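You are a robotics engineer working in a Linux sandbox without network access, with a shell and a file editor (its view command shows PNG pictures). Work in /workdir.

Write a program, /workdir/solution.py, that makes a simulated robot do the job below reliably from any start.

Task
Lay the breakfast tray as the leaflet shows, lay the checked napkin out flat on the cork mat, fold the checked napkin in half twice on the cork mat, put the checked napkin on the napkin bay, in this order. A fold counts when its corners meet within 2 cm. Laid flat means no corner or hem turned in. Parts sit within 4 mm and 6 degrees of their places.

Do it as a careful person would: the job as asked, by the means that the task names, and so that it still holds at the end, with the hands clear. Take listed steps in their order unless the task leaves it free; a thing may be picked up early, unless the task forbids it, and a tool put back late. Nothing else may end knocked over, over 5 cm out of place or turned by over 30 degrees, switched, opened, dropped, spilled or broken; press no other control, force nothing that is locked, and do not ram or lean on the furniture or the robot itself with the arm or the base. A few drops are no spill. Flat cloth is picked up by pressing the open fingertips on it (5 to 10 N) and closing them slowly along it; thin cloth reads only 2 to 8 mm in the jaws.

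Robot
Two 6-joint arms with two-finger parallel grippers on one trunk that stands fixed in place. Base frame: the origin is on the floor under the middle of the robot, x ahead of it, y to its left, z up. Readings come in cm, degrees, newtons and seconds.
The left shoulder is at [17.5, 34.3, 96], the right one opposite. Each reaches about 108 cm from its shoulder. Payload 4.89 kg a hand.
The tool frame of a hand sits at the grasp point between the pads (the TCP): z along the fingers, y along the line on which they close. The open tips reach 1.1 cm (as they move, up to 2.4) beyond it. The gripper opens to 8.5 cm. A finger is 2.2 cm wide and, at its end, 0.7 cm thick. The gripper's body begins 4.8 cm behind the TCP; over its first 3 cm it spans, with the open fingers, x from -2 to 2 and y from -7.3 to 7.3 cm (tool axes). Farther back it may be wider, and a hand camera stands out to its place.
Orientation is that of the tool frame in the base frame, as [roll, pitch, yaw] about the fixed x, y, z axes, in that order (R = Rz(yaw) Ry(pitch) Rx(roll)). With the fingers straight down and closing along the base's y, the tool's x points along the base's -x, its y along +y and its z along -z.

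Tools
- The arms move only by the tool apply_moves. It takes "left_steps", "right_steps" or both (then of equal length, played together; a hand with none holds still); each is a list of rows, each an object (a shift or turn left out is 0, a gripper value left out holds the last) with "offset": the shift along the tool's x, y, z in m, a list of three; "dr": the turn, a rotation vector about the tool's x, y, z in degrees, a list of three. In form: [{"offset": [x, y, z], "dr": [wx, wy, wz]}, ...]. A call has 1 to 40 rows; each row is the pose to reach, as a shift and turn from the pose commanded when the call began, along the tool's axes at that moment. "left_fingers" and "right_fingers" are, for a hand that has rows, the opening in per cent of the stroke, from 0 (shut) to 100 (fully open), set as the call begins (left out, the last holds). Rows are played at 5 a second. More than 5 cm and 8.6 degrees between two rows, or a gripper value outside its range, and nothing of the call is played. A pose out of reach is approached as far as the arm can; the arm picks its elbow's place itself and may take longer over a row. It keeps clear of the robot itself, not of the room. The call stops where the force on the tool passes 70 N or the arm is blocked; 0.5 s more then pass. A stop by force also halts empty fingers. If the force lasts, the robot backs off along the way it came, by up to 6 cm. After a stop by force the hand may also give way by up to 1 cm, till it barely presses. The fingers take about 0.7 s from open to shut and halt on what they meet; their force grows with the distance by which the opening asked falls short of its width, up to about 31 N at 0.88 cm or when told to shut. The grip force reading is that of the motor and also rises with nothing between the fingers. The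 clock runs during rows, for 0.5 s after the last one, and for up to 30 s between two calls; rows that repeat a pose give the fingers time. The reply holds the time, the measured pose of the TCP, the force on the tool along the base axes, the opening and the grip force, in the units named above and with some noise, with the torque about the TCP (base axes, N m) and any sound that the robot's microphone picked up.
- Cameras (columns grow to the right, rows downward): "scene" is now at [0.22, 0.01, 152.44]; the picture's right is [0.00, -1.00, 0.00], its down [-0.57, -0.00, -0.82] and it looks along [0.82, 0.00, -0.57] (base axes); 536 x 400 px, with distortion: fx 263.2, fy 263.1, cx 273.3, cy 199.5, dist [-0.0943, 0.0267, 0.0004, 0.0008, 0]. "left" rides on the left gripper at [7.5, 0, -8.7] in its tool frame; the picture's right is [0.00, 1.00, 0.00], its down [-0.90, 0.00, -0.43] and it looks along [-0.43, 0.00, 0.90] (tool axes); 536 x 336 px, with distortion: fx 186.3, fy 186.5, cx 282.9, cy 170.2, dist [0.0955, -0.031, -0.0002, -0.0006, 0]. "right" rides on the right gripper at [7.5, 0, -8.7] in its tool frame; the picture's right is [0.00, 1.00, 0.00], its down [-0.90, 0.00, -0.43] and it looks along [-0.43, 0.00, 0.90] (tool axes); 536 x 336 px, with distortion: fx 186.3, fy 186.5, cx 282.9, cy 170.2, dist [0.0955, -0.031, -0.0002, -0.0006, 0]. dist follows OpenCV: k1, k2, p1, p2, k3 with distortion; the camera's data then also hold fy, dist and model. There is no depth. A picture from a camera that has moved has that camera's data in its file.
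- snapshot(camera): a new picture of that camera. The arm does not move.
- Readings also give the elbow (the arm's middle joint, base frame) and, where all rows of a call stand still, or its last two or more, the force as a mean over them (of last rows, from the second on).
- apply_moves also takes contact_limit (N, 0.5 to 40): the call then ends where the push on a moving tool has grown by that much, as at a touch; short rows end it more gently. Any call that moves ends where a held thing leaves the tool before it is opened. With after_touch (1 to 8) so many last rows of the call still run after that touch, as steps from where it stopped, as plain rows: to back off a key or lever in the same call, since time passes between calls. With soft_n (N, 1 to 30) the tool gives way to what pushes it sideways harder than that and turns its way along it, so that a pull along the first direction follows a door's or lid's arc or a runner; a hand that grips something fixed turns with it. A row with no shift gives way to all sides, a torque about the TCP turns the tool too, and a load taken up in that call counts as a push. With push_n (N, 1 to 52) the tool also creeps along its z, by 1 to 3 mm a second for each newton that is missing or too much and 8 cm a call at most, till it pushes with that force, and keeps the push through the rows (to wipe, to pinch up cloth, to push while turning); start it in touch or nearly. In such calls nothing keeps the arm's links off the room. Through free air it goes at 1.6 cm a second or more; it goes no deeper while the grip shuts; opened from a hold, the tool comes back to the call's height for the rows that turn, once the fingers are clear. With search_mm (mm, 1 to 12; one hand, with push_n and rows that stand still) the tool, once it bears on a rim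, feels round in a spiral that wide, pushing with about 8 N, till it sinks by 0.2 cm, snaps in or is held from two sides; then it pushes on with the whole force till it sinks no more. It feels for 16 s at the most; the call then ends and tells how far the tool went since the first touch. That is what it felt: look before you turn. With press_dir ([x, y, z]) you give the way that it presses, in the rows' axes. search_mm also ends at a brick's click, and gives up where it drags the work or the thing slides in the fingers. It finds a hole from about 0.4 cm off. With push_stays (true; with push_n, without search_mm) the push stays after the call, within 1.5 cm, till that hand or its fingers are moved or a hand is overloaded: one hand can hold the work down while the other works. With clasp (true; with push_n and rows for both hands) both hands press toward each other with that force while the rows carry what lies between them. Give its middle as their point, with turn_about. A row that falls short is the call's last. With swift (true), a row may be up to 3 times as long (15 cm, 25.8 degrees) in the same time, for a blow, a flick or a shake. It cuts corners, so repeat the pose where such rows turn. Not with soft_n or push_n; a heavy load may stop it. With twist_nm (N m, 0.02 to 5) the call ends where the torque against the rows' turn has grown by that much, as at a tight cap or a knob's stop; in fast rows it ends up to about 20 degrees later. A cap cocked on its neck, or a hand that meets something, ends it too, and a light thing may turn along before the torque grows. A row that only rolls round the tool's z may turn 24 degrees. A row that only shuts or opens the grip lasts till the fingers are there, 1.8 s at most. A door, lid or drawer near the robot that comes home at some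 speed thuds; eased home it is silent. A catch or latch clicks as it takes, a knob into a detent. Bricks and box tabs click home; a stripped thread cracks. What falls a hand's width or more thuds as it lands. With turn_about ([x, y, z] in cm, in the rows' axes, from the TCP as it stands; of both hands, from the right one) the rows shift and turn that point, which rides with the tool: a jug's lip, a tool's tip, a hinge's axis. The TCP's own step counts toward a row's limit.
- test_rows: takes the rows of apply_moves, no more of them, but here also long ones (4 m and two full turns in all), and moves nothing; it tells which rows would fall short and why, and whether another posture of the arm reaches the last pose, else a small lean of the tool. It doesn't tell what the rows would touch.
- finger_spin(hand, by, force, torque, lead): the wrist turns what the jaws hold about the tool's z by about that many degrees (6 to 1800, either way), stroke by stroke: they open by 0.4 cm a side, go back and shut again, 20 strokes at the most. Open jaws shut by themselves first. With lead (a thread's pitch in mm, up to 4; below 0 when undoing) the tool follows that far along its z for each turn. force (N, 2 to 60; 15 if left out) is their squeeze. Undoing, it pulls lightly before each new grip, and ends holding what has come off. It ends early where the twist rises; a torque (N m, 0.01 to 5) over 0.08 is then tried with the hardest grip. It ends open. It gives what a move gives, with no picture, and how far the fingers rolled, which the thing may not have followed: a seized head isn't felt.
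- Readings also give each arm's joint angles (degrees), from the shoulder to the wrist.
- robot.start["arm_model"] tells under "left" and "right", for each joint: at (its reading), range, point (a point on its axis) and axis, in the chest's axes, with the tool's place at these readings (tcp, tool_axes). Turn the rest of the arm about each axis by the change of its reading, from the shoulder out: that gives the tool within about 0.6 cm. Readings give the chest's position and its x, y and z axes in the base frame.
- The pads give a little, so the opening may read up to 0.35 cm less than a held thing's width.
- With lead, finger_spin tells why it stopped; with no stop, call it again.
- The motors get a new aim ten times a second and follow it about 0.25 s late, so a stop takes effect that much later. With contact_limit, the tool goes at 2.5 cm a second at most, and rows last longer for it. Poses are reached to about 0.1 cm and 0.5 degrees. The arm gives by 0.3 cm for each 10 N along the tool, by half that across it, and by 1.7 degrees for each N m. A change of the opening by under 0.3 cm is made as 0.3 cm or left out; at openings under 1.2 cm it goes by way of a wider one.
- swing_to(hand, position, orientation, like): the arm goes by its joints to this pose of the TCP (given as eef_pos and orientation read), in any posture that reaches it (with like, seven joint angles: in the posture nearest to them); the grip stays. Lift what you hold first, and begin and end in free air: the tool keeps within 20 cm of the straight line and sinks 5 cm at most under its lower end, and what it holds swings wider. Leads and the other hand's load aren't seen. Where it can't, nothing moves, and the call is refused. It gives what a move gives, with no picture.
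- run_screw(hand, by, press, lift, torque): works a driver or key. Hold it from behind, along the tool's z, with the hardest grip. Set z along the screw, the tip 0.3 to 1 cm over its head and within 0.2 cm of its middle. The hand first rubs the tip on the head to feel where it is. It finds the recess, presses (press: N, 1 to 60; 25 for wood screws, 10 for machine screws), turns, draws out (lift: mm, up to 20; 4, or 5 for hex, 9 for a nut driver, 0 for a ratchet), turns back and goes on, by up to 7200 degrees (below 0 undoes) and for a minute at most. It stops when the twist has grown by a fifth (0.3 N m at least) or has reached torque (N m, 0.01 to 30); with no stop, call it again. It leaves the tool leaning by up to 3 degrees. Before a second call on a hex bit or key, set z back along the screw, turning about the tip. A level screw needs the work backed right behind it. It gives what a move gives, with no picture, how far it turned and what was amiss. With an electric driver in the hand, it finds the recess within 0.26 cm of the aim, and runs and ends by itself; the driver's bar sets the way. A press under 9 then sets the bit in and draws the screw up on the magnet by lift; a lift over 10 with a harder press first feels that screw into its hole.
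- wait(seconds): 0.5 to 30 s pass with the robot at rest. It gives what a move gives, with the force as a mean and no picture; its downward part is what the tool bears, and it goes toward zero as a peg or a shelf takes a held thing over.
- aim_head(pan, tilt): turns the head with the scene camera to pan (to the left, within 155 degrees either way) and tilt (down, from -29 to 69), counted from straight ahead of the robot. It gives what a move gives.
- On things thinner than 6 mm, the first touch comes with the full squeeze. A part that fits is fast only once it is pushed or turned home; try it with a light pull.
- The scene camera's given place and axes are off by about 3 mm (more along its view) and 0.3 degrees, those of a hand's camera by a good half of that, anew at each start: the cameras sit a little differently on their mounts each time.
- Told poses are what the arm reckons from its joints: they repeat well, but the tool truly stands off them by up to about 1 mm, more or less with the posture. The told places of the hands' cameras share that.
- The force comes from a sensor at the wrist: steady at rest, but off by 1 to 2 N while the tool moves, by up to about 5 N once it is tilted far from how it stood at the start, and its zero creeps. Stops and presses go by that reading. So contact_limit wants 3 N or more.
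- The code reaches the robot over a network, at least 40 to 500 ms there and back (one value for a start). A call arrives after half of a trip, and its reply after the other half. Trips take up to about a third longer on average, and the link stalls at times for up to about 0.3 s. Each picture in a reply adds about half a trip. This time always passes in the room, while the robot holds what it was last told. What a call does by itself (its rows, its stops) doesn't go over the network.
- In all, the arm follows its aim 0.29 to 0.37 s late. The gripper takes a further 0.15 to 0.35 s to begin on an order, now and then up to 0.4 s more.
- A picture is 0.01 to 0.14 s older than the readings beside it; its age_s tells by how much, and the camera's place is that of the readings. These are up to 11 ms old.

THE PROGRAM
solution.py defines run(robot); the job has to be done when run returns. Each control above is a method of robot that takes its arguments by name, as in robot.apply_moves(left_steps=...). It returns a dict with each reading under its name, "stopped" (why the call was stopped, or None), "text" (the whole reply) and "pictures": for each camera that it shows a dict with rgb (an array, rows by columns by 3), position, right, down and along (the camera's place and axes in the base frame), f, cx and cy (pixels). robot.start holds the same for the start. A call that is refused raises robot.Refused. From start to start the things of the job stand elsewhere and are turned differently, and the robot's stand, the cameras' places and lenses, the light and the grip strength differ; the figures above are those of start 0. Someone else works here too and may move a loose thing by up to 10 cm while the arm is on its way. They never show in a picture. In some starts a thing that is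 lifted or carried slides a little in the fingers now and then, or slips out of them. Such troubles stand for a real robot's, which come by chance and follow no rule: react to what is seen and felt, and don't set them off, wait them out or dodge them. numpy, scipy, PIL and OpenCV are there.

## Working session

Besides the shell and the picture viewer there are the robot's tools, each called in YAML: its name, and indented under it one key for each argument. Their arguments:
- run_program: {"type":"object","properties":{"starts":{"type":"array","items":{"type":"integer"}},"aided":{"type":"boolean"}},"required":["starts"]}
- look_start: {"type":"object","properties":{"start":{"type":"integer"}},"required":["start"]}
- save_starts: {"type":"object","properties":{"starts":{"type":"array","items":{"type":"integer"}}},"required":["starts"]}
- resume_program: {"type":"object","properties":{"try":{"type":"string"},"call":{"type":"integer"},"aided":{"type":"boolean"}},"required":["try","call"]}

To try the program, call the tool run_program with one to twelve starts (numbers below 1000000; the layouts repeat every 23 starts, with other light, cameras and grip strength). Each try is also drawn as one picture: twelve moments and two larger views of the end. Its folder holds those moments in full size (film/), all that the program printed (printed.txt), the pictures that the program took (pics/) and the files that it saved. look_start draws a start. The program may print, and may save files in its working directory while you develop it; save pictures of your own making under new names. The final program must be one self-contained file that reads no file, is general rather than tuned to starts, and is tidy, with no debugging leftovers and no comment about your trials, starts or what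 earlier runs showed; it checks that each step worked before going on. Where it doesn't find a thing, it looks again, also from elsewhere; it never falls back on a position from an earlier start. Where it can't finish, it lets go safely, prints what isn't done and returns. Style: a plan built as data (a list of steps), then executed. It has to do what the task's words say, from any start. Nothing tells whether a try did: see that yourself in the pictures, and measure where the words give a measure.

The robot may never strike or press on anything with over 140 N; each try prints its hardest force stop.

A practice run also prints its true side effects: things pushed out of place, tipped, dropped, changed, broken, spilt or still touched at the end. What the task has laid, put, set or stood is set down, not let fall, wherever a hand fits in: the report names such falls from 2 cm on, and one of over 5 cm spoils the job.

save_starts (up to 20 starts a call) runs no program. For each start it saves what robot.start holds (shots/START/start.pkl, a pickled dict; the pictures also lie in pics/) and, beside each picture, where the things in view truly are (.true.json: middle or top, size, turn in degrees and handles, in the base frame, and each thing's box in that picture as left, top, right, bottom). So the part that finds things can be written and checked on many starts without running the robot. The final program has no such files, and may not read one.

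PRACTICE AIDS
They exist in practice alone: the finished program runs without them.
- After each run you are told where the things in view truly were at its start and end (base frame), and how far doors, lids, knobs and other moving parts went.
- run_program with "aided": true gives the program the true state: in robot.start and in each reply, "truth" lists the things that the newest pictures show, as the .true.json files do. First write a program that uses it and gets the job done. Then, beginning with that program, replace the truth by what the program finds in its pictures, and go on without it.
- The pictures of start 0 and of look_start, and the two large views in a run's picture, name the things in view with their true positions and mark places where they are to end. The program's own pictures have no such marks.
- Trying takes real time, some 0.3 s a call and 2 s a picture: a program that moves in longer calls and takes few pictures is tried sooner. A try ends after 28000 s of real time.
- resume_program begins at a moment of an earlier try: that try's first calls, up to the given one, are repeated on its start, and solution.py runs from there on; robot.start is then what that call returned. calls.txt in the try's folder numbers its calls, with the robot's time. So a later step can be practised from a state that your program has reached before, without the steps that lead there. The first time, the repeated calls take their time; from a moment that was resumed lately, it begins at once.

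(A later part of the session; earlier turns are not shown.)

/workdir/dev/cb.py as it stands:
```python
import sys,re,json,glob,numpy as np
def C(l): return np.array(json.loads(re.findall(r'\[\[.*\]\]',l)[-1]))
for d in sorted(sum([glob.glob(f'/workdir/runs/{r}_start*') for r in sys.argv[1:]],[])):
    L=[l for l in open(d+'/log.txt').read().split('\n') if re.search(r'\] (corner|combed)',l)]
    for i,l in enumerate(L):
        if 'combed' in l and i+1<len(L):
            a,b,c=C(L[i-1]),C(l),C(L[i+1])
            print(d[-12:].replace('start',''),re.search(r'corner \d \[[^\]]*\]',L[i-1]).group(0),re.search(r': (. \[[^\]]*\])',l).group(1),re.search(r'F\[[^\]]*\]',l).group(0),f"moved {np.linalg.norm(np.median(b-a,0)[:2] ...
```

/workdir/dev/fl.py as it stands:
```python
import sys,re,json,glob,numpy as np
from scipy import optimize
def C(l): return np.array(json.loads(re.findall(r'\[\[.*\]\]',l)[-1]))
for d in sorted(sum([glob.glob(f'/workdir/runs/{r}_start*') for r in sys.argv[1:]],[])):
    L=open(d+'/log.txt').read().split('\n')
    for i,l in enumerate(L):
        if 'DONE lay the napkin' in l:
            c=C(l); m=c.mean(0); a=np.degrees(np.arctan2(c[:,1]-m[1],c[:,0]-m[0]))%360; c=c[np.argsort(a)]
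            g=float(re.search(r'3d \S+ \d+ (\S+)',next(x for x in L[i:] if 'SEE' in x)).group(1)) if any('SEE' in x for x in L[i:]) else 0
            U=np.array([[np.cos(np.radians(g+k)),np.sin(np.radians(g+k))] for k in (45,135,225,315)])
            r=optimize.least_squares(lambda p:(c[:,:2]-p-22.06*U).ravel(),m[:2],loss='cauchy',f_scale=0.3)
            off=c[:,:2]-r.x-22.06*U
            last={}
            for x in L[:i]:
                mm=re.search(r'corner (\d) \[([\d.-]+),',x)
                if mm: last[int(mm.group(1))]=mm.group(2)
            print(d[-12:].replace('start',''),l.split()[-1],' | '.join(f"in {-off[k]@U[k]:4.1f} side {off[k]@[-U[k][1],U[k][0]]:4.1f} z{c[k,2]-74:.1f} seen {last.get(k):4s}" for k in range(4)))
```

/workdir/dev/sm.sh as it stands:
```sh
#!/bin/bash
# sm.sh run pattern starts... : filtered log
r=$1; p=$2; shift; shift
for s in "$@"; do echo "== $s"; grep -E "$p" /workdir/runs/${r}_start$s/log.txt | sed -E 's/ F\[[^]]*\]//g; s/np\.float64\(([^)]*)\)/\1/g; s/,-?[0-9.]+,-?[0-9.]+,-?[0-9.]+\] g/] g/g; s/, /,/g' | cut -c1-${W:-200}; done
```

```bash
cd /workdir/dev; cat see.py ex.py mk.sh
```

```text
# ---------------------------------------------------------------- seeing the trays and the crockery

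TRAY_SIZE, TRAY_FLOOR, TRAY_RIM, WELL_TOP = (38.0, 21.0), 74.6, 75.8, 75.0
MAT_SIZE = (2 * MAT_HALF, 2 * MAT_HALF)
CROCKERY_FLOOR, BAY, BAY_HALF = 74.4, np.array([-8.4, 0.0]), 10.3

# The wells of the breakfast tray: place from the tray's middle, and radius.
WELLS = {"far left": (14.25, 4.77, 2.52), "far right": (14.62, -5.25, 1.63),
         "near left": (5.63, 4.98, 2.05), "near right": (6.05, -5.02, 2.55)}

# Ranges of redness, yellowness and brightness (see Picture.tint).
COLOURS = {"green": [(-0.55, -0.1), (-0.15, 0.6), (-1.2, 0.0)],
           "white": [(0.10, 0.27), (-0.28, -0.05), (-0.3, 1.5)],
           "red": [(0.62, 1.4), (-0.15, 0.3), (-1.0, 0.8)],
           "marmalade": [(0.6, 1.4), (0.3, 1.8), (-2.0, -0.2)],
           "pale blue": [(-0.15, 0.06), (-0.31, -0.13), (-1.5, 0.8)],
           "shell": [(0.39, 0.56), (0.07, 0.27), (-0.5, 0.6)]}


@dataclass(eq=False)
class Part:
    """A round thing. Rings are (height over its foot, radius)."""
    name: str
    outline: list           # rings that span its silhouette
    rims: list              # rings that show as edges from above
    patches: list           # rings with their colour
    grip: tuple             # where it is held: height, width, and depth between the fingers
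    contrast: float = 0.4   # of its edges in a picture
    rest: float = 0.0       # height of its foot over the serving tray's floor
    seat: float = 0.0       # height of the foot of what sits in it
    doubt: float = 0.003    # how much better a tilted fit has to be than an upright one
    squeeze: float = 9.0    # by how much the jaws are asked to shut on it

    @cached_property
    def cloud(self):
        return np.vstack([circle(r, z) for z, r in self.outline])

    @cached_property
    def middle(self):
        return self.cloud[:, 2].max() / 2 * UP


EGG_RINGS = [(2.08 - (2.05 if a < 90 else 3.47) * unit(a)[0], 2.16 * unit(a)[1]) for a in range(18, 181, 9)]
GLASS = Part("juice glass", [(0, 2.25), (7.37, 2.72)], [(7.37, 2.72)],
             [(1.8, 1.2, "green"), (4.5, 1.2, "green")], (7.0, 5.5, 2.0), contrast=0.2)
SALT = Part("salt shaker", [(0, 1.54), (5.76, 1.18), (6.4, 0.6)], [],
            [(1, 0.9, "white"), (2.5, 0.9, "white")], (4.4, 2.6, 0.8))
POT = Part("marmalade pot", [(0, 2.38), (4.15, 2.41), (4.3, 2.2)], [(4.2, 1.97)],
           [(4.3, 2.18, "red"), (3.8, 0.9, "marmalade")], (3.3, 4.8, 1.2), seat=3.78)
CUP = Part("egg cup", [(0, 1.83), (3.77, 2.36)], [(3.77, 2.36), (3.8, 1.92)],
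           [(3.8, 2.15, "pale blue"), (3.5, 1.1, "pale blue")], (3.7, 4.6, 1.5), seat=2.5)
LID = Part("marmalade pot lid", [(0, 1.8), (0.62, 2.48), (0.8, 2.48), (2.9, 0.55)], [(2.9, 0.5)],
           [(0.9, 1.9, "red"), (1.2, 1.0, "red"), (2.4, 0.3, "red")], (2.3, 1.6, 0.6))
EGG = Part("boiled egg", EGG_RINGS, [], [(2.3, 1.5, "shell"), (3.8, 0.7, "shell")], (2.2, 4.25, 0.5),
           rest=0.3, doubt=0.045, squeeze=0.4)
PARTS = (SALT, GLASS, CUP, POT, EGG, LID)


def standing(spot, z):
    """A stance is [x, y, z of the foot, tilt about x, tilt about y]; this is an upright one."""
    return np.r_[spot[:2], z, 0, 0]


def is_upright(stance):
    return length(stance[3:]) < 5


def tilts(stances):
    """The rotation matrices of stances."""
    flat = stances.reshape(-1, 5)
    return Rot.from_rotvec(np.c_[flat[:, 3:], 0 * flat[:, 0]], degrees=True).as_matrix().reshape(*stances.shape[:-1], 3, 3)


def placed(stances, points):
    """Where a part's own points are in these stances."""
    return stances[..., None, :3] + points @ np.swapaxes(tilts(stances), -1, -2)


def shifts(half, step):
    """Level changes of a stance that fill a rectangle."""
    return np.pad(grid(half, step), ((0, 0), (0, 0), (0, 2)))


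def find_board(pic, size, around, within, step, yaws=(0.0,)):
    """The middle and the turn of a wooden or cork rectangle on the green table, or None."""
    half, found = np.array(size) / 2, []

    def total(layer, grown):
        box = 2 * np.round((half + grown) / step).astype(int) + 1
        return ndimage.uniform_filter(layer, box, mode="constant") * box.prod()

    def band(layer, inner, outer):
        return (total(layer, outer) - total(layer, inner)) / (total(np.ones_like(layer), outer) - total(np.ones_like(layer), inner)).max()

    for yaw in yaws:
        places = np.r_[around[:2], TABLE_Z + 0.3] + grid(half + within + 3, step) @ Rot.from_euler("z", -yaw, degrees=True).as_matrix()
        pixels = pic.project(places)
        red, yellow, _ = np.moveaxis(pic.sample(pic.tint, pixels), -1, 0)
        warm = ramp(red, 0.15, 0.28) * ramp(yellow, -0.5, -0.3) * pic.shows(pixels)
        green = ramp(np.hypot(red, yellow), 0.22, 0.12) * pic.shows(pixels)
        score = band(warm - green, -2, 0) + band(green - warm, 0, 2) + band(warm - green, -half.min(), 0)
        found.append((score.max(), places[np.unravel_index(np.argmax(score), score.shape)][:2], yaw))
    score, middle, yaw = max(found, key=lambda f: f[0])
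    return np.r_[middle, yaw] if score > 1.5 else None


def find_well(pic, near, radius):
    """The middle of an empty well's rim, or None."""
    rays = circle(1.0)
    middle = np.r_[near[:2], WELL_TOP]
    for slack in (1.0, 0.6):
        points = middle + rays[:, None] * (radius + np.arange(slack, -slack, -0.03))[:, None]
        pixels = pic.project(points)
        slope = length(ndimage.gaussian_filter1d(pic.sample(pic.log, pixels), 1.5, axis=1, order=1))
        edges = (slope == ndimage.maximum_filter1d(slope, 5, axis=1)) & (slope > 0.45 * slope.max(1, keepdims=True))
        edges[:, :2] = False
        rim = points[np.arange(len(rays)), edges.argmax(1), :2][pic.shows(pixels).all(1) & edges.any(1)]
        if len(rim) < 36:
            return None
        fit = optimize.least_squares(lambda c: length(rim - c[:2]) - c[2], np.r_[middle[:2], radius], loss="cauchy", f_scale=0.06)
        middle[:2] = fit.x[:2]
    return middle if np.median(np.abs(fit.fun)) < 0.08 and abs(fit.x[2] - radius) < 0.2 else None


def colour_match(pic, part, stances):
    """How well the picture has the part's colours in each of these stances (0 to 1)."""
    pixels = pic.project(placed(stances, np.vstack([circle(radius, z, 10) for z, radius, _ in part.patches])))
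    low, high = np.repeat([COLOURS[colour] for *_, colour in part.patches], 10, 0).transpose(2, 0, 1)
    tint = pic.sample(pic.tint, pixels)
    match = ramp(np.maximum(low - tint, tint - high).max(-1), 0.06, 0.0) * pic.shows(pixels)
    return match.reshape(*match.shape[:-1], -1, 10).mean(-1).prod(-1) ** (1 / len(part.patches))


def contour(pic, part, stance):
    """The part's own points that show as edges, and the edges' normals in the picture."""
    def pixels(points):
        return pic.project(placed(stance, points))

    hull = part.cloud[cv2.convexHull(pixels(part.cloud).astype(np.float32), returnPoints=False).ravel()]
    points, normals = [], []
    for loop in [hull] + [circle(r, z) for z, r in part.rims]:
        loop = np.vstack([loop, loop[:1]])
        run = np.r_[0, np.cumsum(length(np.diff(pixels(loop), axis=0)))]
        count = 48 if np.ptp(loop[:, 0]) > 2 else 12
        loop = np.stack([np.interp(np.linspace(0, run[-1], count, endpoint=False), run, c) for c in loop.T], -1)
        along = pixels(np.roll(loop, 1, 0)) - pixels(np.roll(loop, -1, 0))
        points.append(loop)
        normals.append(along[:, ::-1] * [1, -1] / (length(along)[:, None] + 1e-9))
    return np.vstack(points), np.vstack(normals)


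def match(pic, part, near, stances, blur=0.0):
    """How well the part's edges and colours show in each of the stances, which are like the one called near (0 to 1)."""
    points, normals = contour(pic, part, near)
    pixels = pic.project(placed(stances, points))
    normals *= max(1.0, blur * pic.K[0, 0] / length(near[:3] - pic.pos))
    step = length(pic.sample(pic.log, pixels + normals) - pic.sample(pic.log, pixels - normals))
    shown = pic.shows(pixels)
    edges = (step / (step + part.contrast) * shown).sum(-1) / np.maximum(shown.sum(-1), 0.8 * len(points))
    return edges * colour_match(pic, part, stances) ** 0.5


def find_part(pic, part, around, within):
    """The best stance that differs from around by a level shift: (score, stance)."""
    stances, found = around + shifts(within, 0.4), [(0.0, around)]
    colour = colour_match(pic, part, stances)
    labels, count = ndimage.label(ndimage.binary_dilation(colour > max(0.3, 0.6 * colour.max())))
    for label in 1 + np.argsort(-ndimage.maximum(colour, labels, np.arange(1, count + 1)))[:6] if count else ():
        blob = stances[labels == label]
        coarse = match(pic, part, blob.mean(0), blob, 0.25)
        for stance in blob[np.argsort(-coarse)[:3]]:
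            for half, step in ((0.56, 0.08), (0.1, 0.02)):
                tries = stance + shifts(half, step).reshape(-1, 5)
                score = match(pic, part, stance, tries)
                stance = tries[np.argmax(score)]
            found.append((score.max(), stance))
    return max(found, key=lambda f: f[0])


def likely_stances(part, spot, toppled):
    """How the part may stand, or lie on its side, about a spot."""
    stances = [standing(spot, CROCKERY_FLOOR + part.rest)]
    for way in np.arange(0, 360, 30)[:12 * toppled]:
        stances.append(np.r_[spot[:2] - part.middle[2] * unit(way), CROCKERY_FLOOR + part.cloud[:, 0].max(), 90 * unit(way + 90)])
    return stances


def fit_stance(pics, part, stance, tilt):
    """Varies place, height and (by about that much) tilt till the part fits all the pictures best: (score, stance)."""
    rng, spread = np.random.default_rng(0), np.diag([0.5, 0.5, 0.5, tilt, tilt]) ** 2
    for blur in (0.25, 0.2, 0.2, 0.15, 0.15, 0.1, 0.1, 0, 0, 0, 0, 0):
        changes = np.vstack([np.zeros(5), rng.multivariate_normal(np.zeros(5), spread, 400)])
        tries = stance + changes
        tries[:, :3] += (tilts(stance) - tilts(tries)) @ part.middle
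        score = np.mean([match(pic, part, stance, tries, blur) for pic in pics], 0)
        best = np.argsort(-score)[:25]
        stance, spread = tries[best[:8]].mean(0), 0.15 * spread + changes[best].T @ changes[best] / len(best)
    return score.max(), stance


def find_stance(pics, part, spot, seat):
    """The part's stance near a spot, on a tray or as high as its seat, from pictures of several sides: (score, stance)."""
    level = [likely_stances(part, spot, False)[0], standing(spot, seat[2])]
    guesses = [max((find_part(pic, part, stance, 4) for stance in level), key=lambda f: f[0])[1] for pic in pics]
    upright = max((fit_stance(pics, part, guess, 0) for guess in guesses), key=lambda f: f[0])
    lying = sorted((find_part(pics[0], part, s, 4) for s in likely_stances(part, spot, True)[1:]), key=lambda f: -f[0])
    fits = [fit_stance(pics, part, guess, 9) for guess in guesses + [upright[1]] + [stance for _, stance in lying[:3]]]
    tilted = max((f for f in fits if length(f[1][3:]) < 120), key=lambda f: f[0], default=upright)
    log("  stance", part.name, upright[0], upright[1], tilted[0], tilted[1], _B[0].T.get(part.name, {}).get("centre"), _B[0].T.get(part.name, {}).get("tilt"))
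    return upright if is_upright(tilted[1]) or tilted[0] < upright[0] + part.doubt else tilted

import time, json, builtins, traceback
_LOG=open('log.txt','w')
_B=[None]
def log(*a):
    a=[np.round(x,2).tolist() if isinstance(x,(np.ndarray,float,np.floating)) else x for x in a]
    builtins.print(f"[{_B[0].last.get('t')} c{_B[0].n}]" if _B[0] else '',*a,file=_LOG,flush=True)
TRUTHS=[]
_init=Body.__init__
def init_log(self,robot):
    _init(self,robot); _B[0]=self; self.n=0; self.T={t['name']:t for t in robot.start.get('truth') or []}
Body.__init__=init_log
_call=Body.call
def call_log(self,c,**a):
    self.n+=1
    _call(self,c,**a)
    self.T.update({t['name']:t for t in self.last.get('truth') or []})
    if c!='snapshot' and self.last['stopped']: log('   stop:',self.last['stopped'][:110])
Body.call=call_log
_snap=Body.snap
def snap_log(self,cam):
    p=_snap(self,cam)
    TRUTHS.append(dict(cam=cam,n=self.n,t=self.last.get('t'),truth=self.last.get('truth'),gap={h:self.gap(h) for h in HANDS},q={h:self.at(h).tolist() for h in HANDS}))
    json.dump(TRUTHS,open('truths.json','w'))
    return p
Body.snap=snap_log
_go=Body.go
def go_log(self,ways,*a,**k):
    r=_go(self,ways,*a,**k)
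    if r=='the arm fell short': log('   SHORT',{h:(np.atleast_2d(w)[-1].round(1).tolist(),self.at(h).round(1).tolist()) for h,w in ways.items()},[l for l in self.last['text'].split('\n') if ':' not in l[:26]][:2])
    return r
Body.go=go_log
def rep(tag,hs=HANDS):
    b=_B[0]; n=b.T.get('checked napkin')
    s=' | '.join(f"{h[0]} {b.at(h).round(1).tolist()} F{b.last[h+'_ft_force']} g{b.gap(h)}/{b.last[h+'_grip_force']}".replace(', ',',') for h in hs)
    log(f"{tag}: {s}", str(n['own_corners']).replace(' ','')+f" {n['lies_open']}" if n else '')
def shots(tag,hs=HANDS):
    b=_B[0]
    for h in hs: b.snap(h); TRUTHS[-1]['tag']=tag
    rep(tag,hs)
#!/bin/bash
cd /workdir/dev
cat "$@" > /workdir/solution.py
python3 -m py_compile /workdir/solution.py
```

```bash
cd /workdir/dev; cat tray.py; python3 fl.py 051; python3 cb.py 051 | tail -20
```

```text
# ---------------------------------------------------------------- laying the tray

HOVER_Z, JAW_ROOM, SURE = 86.5, 1.8, 0.42
NUDGES = [(-0.2, 0), (0.2, 0), (-0.05, 0.2), (-0.05, -0.2), (0, 0)]


def hovering(q):
    return np.r_[q[:2], HOVER_Z, q[3:]]


def holding(part, stance, spin, tilt):
    """The left hand's pose round a part: spun about the part's axis, and tilted from it."""
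    height, width, depth = part.grip
    r = tilts(stance) @ axes(pose(np.zeros(3), spin, tilt * unit(spin)))
    place = placed(stance, height * UP[None])[0] + (depth - tip_reach(width)) * r[:, 2]
    return posed(place, r, radial("left", place))


class TrayWork:
    """The left hand's work with the crockery."""

    def __init__(self, body, table):
        self.body, self.table = body, table
        self.load = None    # the part in the fingers, its points in the tool's frame, and the pose at which it was taken
        self.disturbed = False

    def travel(self, q):
        """Goes to a pose that is above all the crockery."""
        self.body.raise_to(["left"], HOVER_Z)
        self.body.move({"left": q}, {"left": STROKE}, rest=2)

    def view(self, target, distance, yaw):
        """A picture of the target from the heading yaw, or from nearer to the arm's side if it does not reach round."""
        yaws = np.linspace(yaw, radial("left", target), 8)
        poses = [view_pose("left", np.r_[target[:2], WELL_TOP], distance, y) for y in yaws]
        self.travel(next((q for q in poses if reaches("left", q) and q[2] > HOVER_Z - 2), poses[-1]))
        return self.body.snap("left")

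    def look_round(self):
        """Finds the tray and the mat roughly with the head's camera."""
        body = self.body
        body.park()
        for pan, tilt in ((0, 42), (20, 35), (-20, 35), (0, 55)):
            body.call("aim_head", pan=pan, tilt=tilt)
            pic = body.snap("scene")
            tray, mat = (find_board(pic, size, [85, 5], np.array([25, 55]), 0.5, yaws)
                         for size, yaws in ((TRAY_SIZE, range(-24, 25, 4)), (MAT_SIZE, [0])))
            if tray is not None and mat is not None:
                return tray, mat
        raise Trouble("the breakfast tray and the cork mat are not to be seen")

    def find_boards(self):
        """Finds the tray and the mat with the hand's camera; what is laid goes along if the tray has moved."""
        table = self.table
        for afresh in (table.tray is None, True):
            tray, mat = self.look_round() if afresh else (table.tray, table.mat)
            pic = self.view(tray[:2] - [4, 5], 45, 0)
            tray = find_board(pic, TRAY_SIZE, tray, 8, 0.25, tray[2] + np.arange(-8, 8.1, 1))
            mat = find_board(pic, MAT_SIZE, mat, 4, 0.25) if table.mat is None else table.mat
            if tray is not None and mat is not None:
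                break
        else:
            raise Trouble("the hand's camera does not find the tray and the mat")
        log("boards", tray, mat)
        if table.tray is None or length((tray - table.tray) * [1, 1, 0.3]) > 0.7:
            table.mat = mat[:2]
            table.move_tray(tray)

    def sight_well(self, pic, name):
        """A point on a well's axis, and its weight: the middle of its rim or of the part in it; None if not seen."""
        table = self.table
        for part, place in table.laid.items():
            if place == name:
                score, stance = find_part(pic, part, table.seat(name), 1.6)
                return (stance[:3] + part.middle if score > SURE else None), 0.4
        return find_well(pic, table.on_tray(WELLS[name]), WELLS[name][2]), 1.0

    def measure_wells(self):
        """Sights the wells from several sides; solves for the tray's place and for how the camera sits on the hand."""
        body, table = self.body, self.table
        middle, sightings = table.on_tray(np.mean(list(WELLS.values()), 0)), []
        for distance, turn in ((30, 0), (21, -50), (21, 50), (21, 0)):
            pic = self.view(middle, distance, radial("left", middle) + turn)
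            r = axes(body.at("left"))
            for name, well in WELLS.items():
                seen, weight = self.sight_well(pic, name)
                if seen is not None:
                    ray = seen - pic.pos
                    onto = np.eye(3) - np.outer(ray, UP) / ray[2]
                    sightings.append((well, seen, onto @ np.hstack([r, np.cross(r.T, ray).T]), weight * 20 / length(ray)))
        if len(sightings) < 3:
            table.tray = None
            raise Trouble("the tray's wells are not to be seen")
        loose = np.repeat([0.17, np.radians(0.2)], 3) * (0.2 if body.mount_error["left"].any() else 1)

        def misfit(x):
            off = [((seen + effect @ x[:6])[:2] - table.on_tray(well, table.tray + x[6:])) * weight
                   for well, seen, effect, weight in sightings]
            return np.r_[np.ravel(off) / 0.05, x[:6] / loose, x[6:] / [0.5, 0.5, 1.0]]

        fit = optimize.least_squares(misfit, np.zeros(9), loss="soft_l1")
        body.mount_error["left"] += fit.x[:6]
        table.move_tray(table.tray + fit.x[6:])
        log("mount", body.mount_error["left"][:3], np.degrees(body.mount_error["left"][3:]), len(sightings), "rms", np.std(fit.fun[:-9]) * 0.05, "tray", table.tray)

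    def find_tray(self):
        self.find_boards()
        self.measure_wells()
        self.take_stock([part for part in PARTS if part not in self.table.stances])

    def take_stock(self, parts):
        """Looks for parts on and beside the tray, from other sides too if one of them is not seen."""
        table = self.table
        area, best = table.tray[:2] + [-3, 14], {part: (0.3, None) for part in parts}
        for shift, distance, yaw in (([-1, 9], 38, 0), ([11, 9], 26, -30), ([-7, 9], 26, 30), ([3, -8], 34, 0), ([-8, 16], 36, -20)):
            missing = [part for part in parts if best[part][0] < SURE + 0.06]
            if not missing:
                break
            pic = self.view(area + shift, distance, yaw)
            for part, toppled in product(missing, (False, True)):
                if best[part][0] < SURE + 0.06:
                    found = [find_part(pic, part, stance, (22, 30)) for stance in likely_stances(part, area, toppled)[toppled:]]
                    best[part] = max(found + [best[part]], key=lambda f: f[0])
        for part, (score, stance) in best.items():
            log("  stock", part.name, score, stance)
            table.stances.pop(part, None)
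            if stance is not None:
                table.stances[part] = stance

    def examine(self, part, seat):
        """Looks at a part from three sides, for it may stand on anything or lie on its side."""
        stances = self.table.stances
        spot = placed(stances.pop(part), part.middle[None])[0]
        pics = [self.view(spot, 21 + part.middle[2], radial("left", spot) + turn) for turn in (0, -65, 65)]
        score, stance = find_stance(pics, part, spot, seat)
        if score > 0.3:
            stances[part] = stance

    def grips(self, part, seat, base):
        """Poses to take the part and to set it down upright, as clear of the other things as may be."""
        table, gap = self.table, part.grip[1] + JAW_ROOM

        def best(stance, tilt):
            options = [(-np.inf, None)]
            for spin in range(0, 360, 10):
                q = holding(part, stance, radial("left", stance) + spin, tilt)
                if reaches("left", q) and reaches("left", hovering(q)):
                    points = hand_points(q, gap)
                    room = min(1.5, table.clearance(points, (part, base)), 5 * (points[:, 2].min() - TRAY_FLOOR),
                               table.tray[0] + TRAY_SIZE[0] / 2 + 2 - points[:, 0].max())
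                    level = abs(axes(q)[2, 1])
                    options.append((room - abs(q[3] - radial("left", q)) / 150 - (length(q[4:]) / 30) ** 2 / 2 - 6 * level, q))
            return max(options, key=lambda o: o[0])

        most = 40 if is_upright(table.stances[part]) else 64
        pairs = [(best(table.stances[part], tilt), best(seat, tilt), tilt) for tilt in range(-most * (most > 40), most + 1, 4)]
        take, put, _ = max(pairs, key=lambda p: p[0][0] + p[1][0] - abs(p[2]) / 50)
        if take[1] is None or put[1] is None:
            raise Trouble(f"the {part.name} is out of reach")
        log("  grips", take[1], take[0], put[1], put[0])
        return take[1], put[1]

    def approach(self, part, seat, base):
        """Brings the hand over the part, and follows the part if it has been moved; returns the poses of grips."""
        table = self.table
        for again in range(5):
            if part not in table.stances:
                self.take_stock([part])
            if part in table.stances and (again or self.disturbed or not is_upright(table.stances[part])):
                self.examine(part, seat)
            if part in table.stances:
                take, put = self.grips(part, seat, base)
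                self.travel(hovering(take))
                pic, expected = self.body.snap("left"), table.stances.pop(part)
                for thing, stance in table.stances.items():
                    score, seen = (0, stance) if thing in table.laid else find_part(pic, thing, stance, 11)
                    if score > SURE and length(seen - stance) > 1:
                        table.stances[thing] = seen
                score, seen = find_part(pic, part, expected, 11)
                log("  hover", part.name, score, seen)
                if score > 0.3:
                    table.stances[part] = seen
                    if length(seen - expected) < 0.8:
                        return moved(take, (seen - expected)[:3]), put
        raise Trouble(f"the {part.name} is not to be found")

    def holds(self, part, within=0.7):
        return abs(self.body.gap("left") - part.grip[1]) < min(within, 0.75 * part.squeeze)

    def pick(self, part, take):
        """Takes the part; returns how far it sits off the planned place in the fingers, in the tool's frame."""
        body, stance = self.body, self.table.stances[part]
        body.move({"left": moved(hovering(take), -2 * UP)}, {"left": part.grip[1] + JAW_ROOM}, rest=3)
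        if body.go({"left": take}, step=0.5, rest=1, contact_limit=5):
            raise Trouble(f"the fingers met something on the way to the {part.name}")
        score, seen = find_part(body.snap("left"), part, stance, 2)
        log("  between", score, seen - stance)
        if score < 0.22 or length(seen - stance) > 0.8:
            raise Trouble(f"the {part.name} is not between the fingers")
        body.stay(["left"], max(0.0, part.grip[1] - part.squeeze), rows=5)
        rep("gripped", ["left"])
        if not self.holds(part):
            raise Trouble(f"the {part.name} is not in the grip")
        q, stance = body.at("left"), stance + 0.3 * (seen - stance)
        self.load = part, (placed(stance, part.cloud) - q[:3]) @ axes(q), q
        return ((stance - self.table.stances.pop(part))[:3] - (q - take)[:3]) @ axes(q) * [1, 0, 1]

    def carry(self, put):
        """Brings the load over a pose; it goes round the other parts, and no higher than it takes to clear the rims."""
        body, table = self.body, self.table
        (part, cloud, _), share = self.load, np.linspace(0, 1, 21)[:, None]
        straight = body.at("left") + share * (put - body.at("left"))
        shapes = np.array([np.vstack([q[:3] + cloud[::3] @ axes(q).T, hand_points(q, part.grip[1])]) for q in straight])
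        aside, options = np.r_[unit(heading(put - straight[0]) + 90), 0], []
        for bow, wave in product(range(-10, 11, 2), (-3, 0, 3)):
            bend = (bow * np.sin(np.pi * share) + wave * np.sin(2 * np.pi * share)) * aside
            points = shapes + bend[:, None]
            below = np.where(points[..., 0] < table.tray[0] + TRAY_SIZE[0] / 2 + 1.5, TRAY_RIM, HOVER_Z)
            for middle, radius, top in table.things():
                below = np.maximum(below, top * (length(points[..., :2] - middle) < radius + 0.7))
            lift = ndimage.maximum_filter1d((below + 1.1 - points[..., 2]).max(1), 3)
            way = straight + np.pad(bend + lift[:, None] * UP, ((0, 0), (0, 3)))
            options.append((length(np.diff(way[:, :3], axis=0)).sum() + 5 * lift.mean(), way))
        way = next((way for _, way in sorted(options, key=lambda o: o[0]) if all(reaches("left", q) for q in way[5:-5])), None)
        if way is None:
            raise Trouble(f"there is no way for the {part.name}")
        log("  way", way[::4, :3].ravel())
        body.move({"left": np.vstack([way[:1], way])}, step=2.6, rest=1)
        rep("carried", ["left"])
        if not self.holds(part):
            raise Trouble(f"the {part.name} has slipped in the fingers")

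    def lower(self, put):
        """Lowers the load till it touches; returns how high over the expected pose that is."""
        body = self.body
        touched = body.go({"left": moved(put, -1.2 * UP)}, step=0.2, contact_limit=3.5)
        body.stay(["left"], rows=2)
        rep(f"touched {body.at('left')[2] - put[2]:.2f}", ["left"])
        return body.at("left")[2] - put[2] if touched else -1.2

    def set_down(self, put, in_well=False):
        """Sets the load down and lets go; tells whether it touched at the expected height.

        If it touches early at a well, it may stand on the rim; then the hand tries a little to each side."""
        body, (part, *_) = self.body, self.load
        high = first = self.lower(put)
        for nudge in NUDGES if in_well and first > 0.35 else ():
            body.move({"left": [moved(body.at("left"), (first - high + 0.7) * UP), moved(put, [*nudge, first + 0.7])]}, rest=2)
            high = self.lower(moved(put, nudge))
            if high < first - 0.3:
                break
        body.stay(["left"], part.grip[1] + JAW_ROOM, rows=5)
        self.load = None
        return abs(high) < 0.22

    def sits(self, part, seat, pic=None):
        """Whether the part is in its seat; it is looked at from all sides unless the picture leaves no doubt."""
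        stances = self.table.stances
        score, stances[part] = find_part(pic, part, seat, 3) if pic else (0, seat)
        log("  sits", part.name, score, stances[part] - seat, self.body.T.get(part.name, {}).get("centre"), self.body.T.get(part.name, {}).get("tilt"))
        if score < SURE or length(stances[part] - seat) > 0.25:
            stances[part] = seat
            self.examine(part, seat)
        if part not in stances:
            return False
        off = placed(stances[part], part.middle[None])[0] - part.middle - seat[:3]
        return length(off[:2]) < 0.8 and abs(off[2]) < (0.8 if part is EGG else 0.4) and is_upright(stances[part])

    def lay(self, part, place):
        body, table = self.body, self.table
        if self.disturbed:
            self.find_tray()
        seat = table.seat(place)
        take, put = self.approach(part, seat, place)
        put = moved(put, -axes(put) @ self.pick(part, take))
        self.carry(put)
        home = self.set_down(put, place in WELLS)
        self.travel(np.r_[put[:2], max(HOVER_Z, seat[2] + 2 * part.middle[2] + 4), put[3:]])
        if not self.sits(part, seat, body.snap("left") if home else None):
            raise Trouble(f"the {part.name} does not sit in its place")
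        table.laid[part] = place
        self.disturbed = length((table.stances[part] - seat)[:2]) > 0.3

    def set_free(self):
        """After a mishap: puts a part that is still held back where it was taken, and opens the fingers."""
        body = self.body
        if self.load and self.holds(self.load[0], 0.3) and "left the tool" not in (body.last["stopped"] or ""):
            self.carry(self.load[2])
            self.set_down(self.load[2])
        self.load, self.disturbed = None, True
        body.stay(["left"], min(STROKE, body.gap("left") + JAW_ROOM), rows=5)
051_276 0.98 in  0.8 side -0.7 z1.1 seen 1.03 | in  0.0 side -0.1 z0.1 seen 0.12 | in  0.1 side  0.2 z0.1 seen 0.85 | in  0.6 side  0.4 z1.0 seen 0.83
051_277 0.98 in  1.0 side -0.7 z1.1 seen 0.95 | in  0.2 side  0.0 z0.1 seen 0.27 | in  0.4 side  0.1 z0.9 seen 1.1  | in  0.1 side -0.0 z0.6 seen 0.3 
051_278 0.99 in  0.1 side -0.3 z0.2 seen 0.88 | in -0.0 side -0.2 z0.1 seen 0.6  | in -0.1 side -0.0 z0.1 seen 0.21 | in  1.1 side  0.4 z1.0 seen 0.93
051_279 0.98 in  1.2 side -0.1 z1.4 seen 1.11 | in  0.2 side  0.1 z0.1 seen 0.13 | in  0.3 side  0.2 z0.1 seen 1.03 | in  0.5 side  0.2 z0.5 seen 0.92
051_280 0.98 in -0.1 side -0.1 z0.1 seen 0.69 | in  0.2 side  0.1 z0.5 seen 0.26 | in  0.1 side -0.1 z0.3 seen 0.73 | in  1.0 side  0.5 z1.0 seen 0.72
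051_282 0.99 in  0.6 side -0.4 z0.1 seen 1.06 | in -0.0 side -0.2 z0.1 seen 0.43 | in  0.1 side  0.2 z0.1 seen 0.18 | in  0.9 side  0.4 z1.6 seen 1.09
051_283 0.99 in  0.8 side -0.5 z1.1 seen 1.19 | in  0.1 side -0.1 z0.1 seen -0.0 | in  0.1 side  0.2 z0.1 seen 0.88 | in  0.3 side  0.1 z0.5 seen 0.71
051_284 0.98 in  0.1 side -0.2 z0.5 seen 0.64 | in  0.3 side -0.1 z0.1 seen 0.2  | in  0.2 side -0.4 z1.0 seen 0.85 | in  1.1 side -0.1 z1.2 seen 0.9 
051_284 1.0 in  1.0 side -0.6 z0.1 seen 0.74 | in  0.6 side -0.0 z1.0 seen 0.7  | in  0.2 side  0.1 z0.9 seen 0.76 | in  0.4 side  0.2 z1.1 seen 0.97
051_285 0.97 in  1.2 side -0.1 z0.9 seen 0.79 | in -0.0 side -0.1 z0.1 seen 0.51 | in  0.1 side  0.3 z0.1 seen 0.09 | in  0.6 side  0.2 z1.5 seen 1.23
051_286 0.98 in  0.1 side -0.4 z0.7 seen 0.66 | in  0.4 side -0.4 z0.1 seen 0.4  | in -0.1 side -0.2 z0.3 seen 0.31 | in  0.8 side  0.6 z0.1 seen 1.05
051_287 0.98 in  0.6 side -0.4 z1.2 seen 0.96 | in  0.1 side -0.1 z0.1 seen 0.01 | in  0.2 side  0.2 z0.1 seen 0.73 | in  0.5 side  0.2 z1.0 seen 0.83
051_287 0.98 in  1.3 side -0.1 z1.0 seen 1.08 | in -0.0 side -0.1 z0.1 seen 0.21 | in  0.9 side  0.6 z0.1 seen 0.67 | in -0.1 side -0.2 z0.3 seen 0.84
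051_281 corner 3 [3.37, 1.53, 1.52] r [99.6,-24.4,76.9,47.6,11.5,2.0] F[0.2,0.1,-0.3] moved 0.5 0.0 corner 3 [1.66, 0.29, 0.46]
051_281 corner 3 [1.66, 0.29, 0.46] r [100.2,-24.8,76.9,47.6,14.7,-5.8] F[-0.1,-0.8,0.2] moved 0.0 0.0 corner 3 [1.6, 0.29, 0.5]
051_282 corner 0 [1.14, 0.4, 0.23] l [102.7,1.9,76.9,-45.3,40.7,-17.1] F[-0.1,-2.6,0.8] moved 0.0 0.0 corner 0 [1.06, 0.37, 0.23]
051_282 corner 3 [1.44, 0.37, 0.3] r [103.7,-28.9,77.1,45.3,19.9,2.3] F[0.4,-0.4,0.6] moved 0.0 0.0 corner 3 [1.09, 0.36, 0.29]
051_282 corner 0 [1.0, 0.56, 0.41] l [103.2,1.3,77.0,132.6,44.4,-18.5] F[0.4,-2.5,0.3] moved 0.0 0.0 corner 0 [0.95, 0.51, 0.38]
051_282 corner 1 [1.38, 0.36, 0.28] l [73.0,2.0,76.8,43.2,0.2,0.1] F[0.0,0.2,0.0] moved 0.0 0.0 corner 1 [1.07, 0.45, 0.25]
051_282 corner 3 [2.53, 0.43, 1.01] r [103.7,-29.6,77.1,43.0,19.9,2.2] F[0.5,-0.6,0.9] moved 1.6 4.1 corner 3 [1.63, 1.25, 0.78]
051_282 corner 3 [1.63, 1.25, 0.78] r [107.0,-34.0,77.1,43.0,31.9,2.1] F[1.2,-1.7,2.2] moved 1.7 3.9 corner 3 [1.45, 1.34, 0.67]
051_283 corner 0 [1.36, 0.24, 0.38] r [96.7,-4.4,77.0,-45.1,18.3,7.7] F[0.1,-1.0,-0.3] moved 0.0 0.0 corner 0 [1.23, 0.24, 0.36]
051_283 corner 0 [1.23, 0.24, 0.36] r [96.7,-4.4,77.0,-44.9,18.1,7.8] F[1.0,-0.6,1.1] moved 0.0 0.0 corner 0 [1.19, 0.22, 0.36]
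051_284 corner 0 [0.95, 0.41, 0.66] l [98.1,0.8,77.0,-44.4,25.4,-10.9] F[-0.3,1.1,-1.5] moved 0.0 0.0 corner 0 [0.64, 0.32, 0.59]
051_284 corner 3 [1.42, 0.35, 0.36] r [97.9,-30.3,76.8,44.9,7.1,-3.3] F[-0.1,-1.2,-0.1] moved 0.0 0.0 corner 3 [0.9, 0.35, 0.37]
051_284 corner 0 [1.47, 0.31, 0.63] l [98.5,0.8,77.0,-45.9,25.5,-11.6] F[-0.3,1.4,-1.5] moved 1.8 4.2 corner 0 [0.74, 0.28, 0.19]
051_284 corner 3 [1.35, 0.22, 0.4] r [102.6,-26.3,77.1,44.3,19.8,3.2] F[-0.2,-1.1,-1.3] moved 0.0 0.0 corner 3 [0.97, 0.2, 0.38]
051_285 corner 3 [1.9, 0.21, 0.52] r [98.4,-25.2,76.8,37.8,7.9,1.3] F[0.6,0.3,-0.3] moved 0.0 0.0 corner 3 [1.54, 0.23, 0.49]
051_285 corner 3 [1.54, 0.23, 0.49] r [98.5,-25.1,76.8,37.9,7.7,1.5] F[1.2,0.9,-1.0] moved 0.0 0.0 corner 3 [1.26, 0.21, 0.5]
051_285 corner 3 [1.26, 0.21, 0.5] r [98.5,-25.1,76.8,37.5,8.2,1.2] F[0.6,0.1,-1.4] moved 0.0 0.0 corner 3 [1.23, 0.23, 0.51]
051_286 corner 3 [1.08, 0.37, 0.54] r [98.4,-25.3,76.8,44.9,7.8,1.4] F[0.5,0.6,0.5] moved 0.0 0.0 corner 3 [1.05, 0.4, 0.58]
051_287 corner 0 [1.21, 0.47, 0.27] l [97.7,0.8,77.1,-46.2,25.4,-11.7] F[-0.4,-0.3,0.6] moved 0.0 0.0 corner 0 [0.96, 0.44, 0.22]
051_287 corner 0 [1.94, 0.36, 0.98] l [98.9,1.3,77.0,-47.9,25.7,-11.2] F[-0.7,-0.7,0.7] moved 3.7 2.3 corner 0 [1.08, 0.41, 0.15]
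```

```bash
cd /workdir/dev; W=170 ./sm.sh 051 'survey|corner|combed|quad|TROUBLE|laid' 281; python3 cb.py 051 | awk '{print}' | grep -v "moved 0.0 0.0" | head -40
```

```text
== 281
[25.3 c11] survey 203:  [[79.9,-6.3,74.1],[86.5,-18.1,74.2],[86.1,-10.1,80.0],[81.4,2.1,74.1]] 0.2
[101.4 c48] laid 31.0: l [95.8,4.7,78.0] g0.2/21.1 | r [95.6,-26.3,77.6] g0.24/21.0 [[81.9,-31.3,74.1],[86.0,-21.2,74.1],[93.6,7.0,74.1],[75.7,-2.1,74.1]] 0.62
[110.9 c53] survey 623:  [[82.1,-31.4,74.1],[85.9,-21.2,74.1],[95.4,7.3,74.2],[75.7,-2.0,74.1]] 0.66
[172.3 c77] laid 32.5: l [95.8,4.7,77.9] g0.2/20.5 | r [95.6,-27.7,77.6] g0.15/20.6 [[77.9,12.6,74.1],[90.4,1.8,74.2],[96.0,-27.1,75.7],[69.8,-16.5,75.6]] 0.81
[185.0 c82] survey 819:  [[78.0,12.7,74.1],[90.5,1.8,74.2],[97.7,-27.0,75.3],[69.8,-16.5,75.6]] 0.83
[216.6 c94] laid 25.8: l [95.8,4.0,77.8] g0.15/20.2 | r [95.9,-21.5,77.8] g0.2/21.1 [[96.5,3.1,75.6],[69.5,7.0,74.3],[66.2,-23.8,74.1],[95.0,-22.6,77.0]] 0.92
[226.3 c99] survey 925:  [[98.2,3.2,75.5],[69.5,7.0,74.3],[66.2,-23.8,74.1],[96.8,-24.1,74.4]] 0.94
[226.3 c99] quad [[98.72,4.45],[69.38,7.09],[65.67,-23.7],[96.94,-25.26]] [29.76,29.47,31.02,31.31] [-0.0,0.28,0.52,1.27] 0.51
[257.7 c111] laid 29.0: l [95.7,4.6,77.9] g0.15/21.2 | r [95.6,-24.1,77.4] g0.15/21.2 [[66.4,5.5,74.1],[96.1,4.2,76.2],[95.8,-23.7,75.1],[67.7,-24.4,75.7]] 0.96
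[268.3 c117] survey 959:  [[66.4,5.5,74.1],[97.3,5.4,74.2],[97.3,-25.1,74.6],[67.5,-24.4,75.7]] 0.98
[268.3 c117] quad [[97.07,5.31],[65.91,5.88],[66.28,-25.47],[97.12,-25.11]] [30.42,31.17,31.35,30.85] [0.3,0.65,1.23,0.2] 0.4
[275.2 c120] corner 0 [0.64,0.42,0.17] [97.8  5.7]:  [[66.4,5.5,74.1],[97.3,5.4,74.2],[97.3,-25.1,74.6],[67.5,-24.4,75.7]] 0.98
[279.2 c122] corner 1 [0.58,0.14,0.21] [66.  6.]:  [[66.4,5.5,74.1],[97.3,5.4,74.2],[97.3,-25.1,74.6],[67.5,-24.4,75.7]] 0.98
[282.7 c124] corner 3 [1.18,0.5,0.4] [ 98.  -25.8]:  [[66.4,5.5,74.1],[97.3,5.4,74.2],[97.3,-25.1,74.6],[67.5,-24.4,75.7]] 0.98
[290.1 c127] combed 1.2: r [98.0,-25.6,76.7] g0.0/17.0 [[66.4,5.5,74.1],[97.3,5.4,74.2],[97.5,-25.2,74.4],[67.5,-24.4,75.7]] 0.98
[295.7 c131] corner 3 [1.08,0.57,0.44] [ 97.9 -25.8]:  [[66.4,5.5,74.1],[97.3,5.4,74.2],[97.4,-25.2,74.5],[67.5,-24.4,75.7]] 0.98
[299.7 c133] corner 2 [1.86,0.33,0.39] [ 66.3 -25.7]:  [[66.4,5.5,74.1],[97.3,5.4,74.2],[97.4,-25.2,74.5],[67.5,-24.4,75.7]] 0.98
[307.3 c136] combed 1.9: r [66.5,-25.6,76.7] g0.0/16.6 [[66.0,5.0,74.1],[96.9,5.0,74.2],[97.0,-25.9,74.4],[66.8,-25.1,74.2]] 0.98
[312.9 c140] corner 2 [1.69,0.24,0.34] [ 65.7 -26.2]:  [[66.0,5.0,74.1],[96.9,5.0,74.2],[97.0,-25.9,74.4],[66.8,-25.1,74.2]] 0.98
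[319.6 c143] combed 1.7: r [65.9,-26.0,76.7] g0.0/14.9 [[66.0,5.0,74.1],[96.9,5.0,74.2],[97.0,-25.9,74.4],[66.8,-25.1,74.2]] 0.98
[324.6 c147] corner 2 [1.7,0.5,0.78] [ 65.6 -26.2]:  [[66.0,5.0,74.1],[96.9,5.0,74.2],[97.0,-25.9,74.4],[66.8,-25.1,74.2]] 0.98
[327.4 c149] survey 968:  [[66.0,5.0,74.1],[96.9,5.0,74.2],[97.0,-25.9,74.4],[66.8,-25.1,74.2]] 0.98
[362.6 c161] laid 26.9: l [95.7,4.5,77.9] g0.2/3.3 | r [95.7,-21.8,77.5] g0.24/5.4 [[96.4,3.7,75.9],[67.7,4.6,74.2],[68.5,-26.6,74.2],[96.0,-21.3,75.4]] 0.93
[372.9 c167] survey 946:  [[97.9,4.6,75.7],[67.7,4.6,74.2],[68.5,-26.6,74.1],[96.9,-21.6,75.3]] 0.96
[372.9 c167] quad [[97.94,5.49],[67.07,4.61],[67.96,-26.64],[98.8,-24.84]] [30.34,30.88,31.26,30.89] [-0.01,0.49,0.64,2.69] 2.01
[379.6 c170] corner 0 [1.27,0.29,0.17] [98.8  6.2]:  [[97.9,4.6,75.7],[67.7,4.6,74.2],[68.5,-26.6,74.1],[96.9,-21.6,75.3]] 0.96
[387.0 c173] combed 1.3: l [98.7,6.1,77.0] g0.0/16.4 [[98.5,5.9,74.3],[67.7,4.6,74.2],[68.5,-26.6,74.1],[96.9,-21.6,75.3]] 0.96
[392.6 c177] corner 0 [0.86,0.24,0.12] [98.8  6.2]:  [[98.3,5.3,75.1],[67.7,4.6,74.2],[68.5,-26.6,74.1],[96.9,-21.6,75.3]] 0.96
[396.6 c179] corner 1 [0.52,0.1,0.34] [67.1  4.7]:  [[98.3,5.3,75.1],[67.7,4.6,74.2],[68.5,-26.6,74.1],[96.9,-21.6,75.3]] 0.96
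[400.2 c181] corner 3 [3.37,1.53,1.52] [ 99.5 -24.8]:  [[98.3,5.3,75.1],[67.7,4.6,74.2],[68.5,-26.6,74.1],[96.9,-21.6,75.3]] 0.96
[408.7 c184] combed 3.4: r [99.6,-24.4,76.9] g0.0/16.6 [[98.4,5.5,75.0],[67.5,4.2,74.2],[69.0,-26.9,74.1],[99.7,-23.8,74.1]] 0.99
[414.3 c188] corner 3 [1.66,0.29,0.46] [100.2 -25.2]:  [[98.4,5.5,75.0],[67.5,4.2,74.2],[69.0,-26.9,74.1],[99.6,-23.8,74.1]] 0.99
[421.3 c191] combed 1.7: r [100.2,-24.8,76.9] g0.0/15.9 [[98.4,5.5,75.0],[67.5,4.2,74.2],[69.0,-26.9,74.1],[99.7,-23.8,74.1]] 0.99
[426.4 c195] corner 3 [1.6,0.29,0.5] [100.3 -25.2]:  [[98.4,5.5,75.0],[67.5,4.2,74.2],[69.0,-26.9,74.1],[99.7,-23.8,74.1]] 0.99
[429.3 c197] survey 969:  [[98.4,5.5,75.0],[67.5,4.2,74.2],[69.0,-26.9,74.1],[99.7,-23.8,74.1]] 0.99
[463.9 c209] laid 27.7: l [95.7,4.5,77.8] g0.2/5.9 | r [95.6,-23.0,77.5] g0.15/21.3 [[66.9,6.0,74.1],[96.1,4.0,76.1],[95.7,-22.9,75.6],[67.7,-24.4,75.2]] 0.96
[473.7 c214] survey 959:  [[66.9,6.0,74.1],[96.9,4.2,75.2],[98.0,-24.8,74.4],[67.6,-24.4,75.2]] 0.98
[473.7 c214] quad [[97.87,5.47],[66.38,6.1],[67.0,-25.25],[97.26,-25.25]] [30.72,31.5,31.35,30.26] [1.47,0.47,0.71,0.19] 0.36
051_281 corner 2 [1.86, 0.33, 0.39] r [66.5,-25.6,76.7,-44.5,0.0,-0.1] F[0.2,0.1,-0.2] moved 0.7 0.0 corner 2 [1.69, 0.24, 0.34]
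051_281 corner 3 [3.37, 1.53, 1.52] r [99.6,-24.4,76.9,47.6,11.5,2.0] F[0.2,0.1,-0.3] moved 0.5 0.0 corner 3 [1.66, 0.29, 0.46]
051_282 corner 3 [2.53, 0.43, 1.01] r [103.7,-29.6,77.1,43.0,19.9,2.2] F[0.5,-0.6,0.9] moved 1.6 4.1 corner 3 [1.63, 1.25, 0.78]
051_282 corner 3 [1.63, 1.25, 0.78] r [107.0,-34.0,77.1,43.0,31.9,2.1] F[1.2,-1.7,2.2] moved 1.7 3.9 corner 3 [1.45, 1.34, 0.67]
051_284 corner 0 [1.47, 0.31, 0.63] l [98.5,0.8,77.0,-45.9,25.5,-11.6] F[-0.3,1.4,-1.5] moved 1.8 4.2 corner 0 [0.74, 0.28, 0.19]
051_287 corner 0 [1.94, 0.36, 0.98] l [98.9,1.3,77.0,-47.9,25.7,-11.2] F[-0.7,-0.7,0.7] moved 3.7 2.3 corner 0 [1.08, 0.41, 0.15]
```

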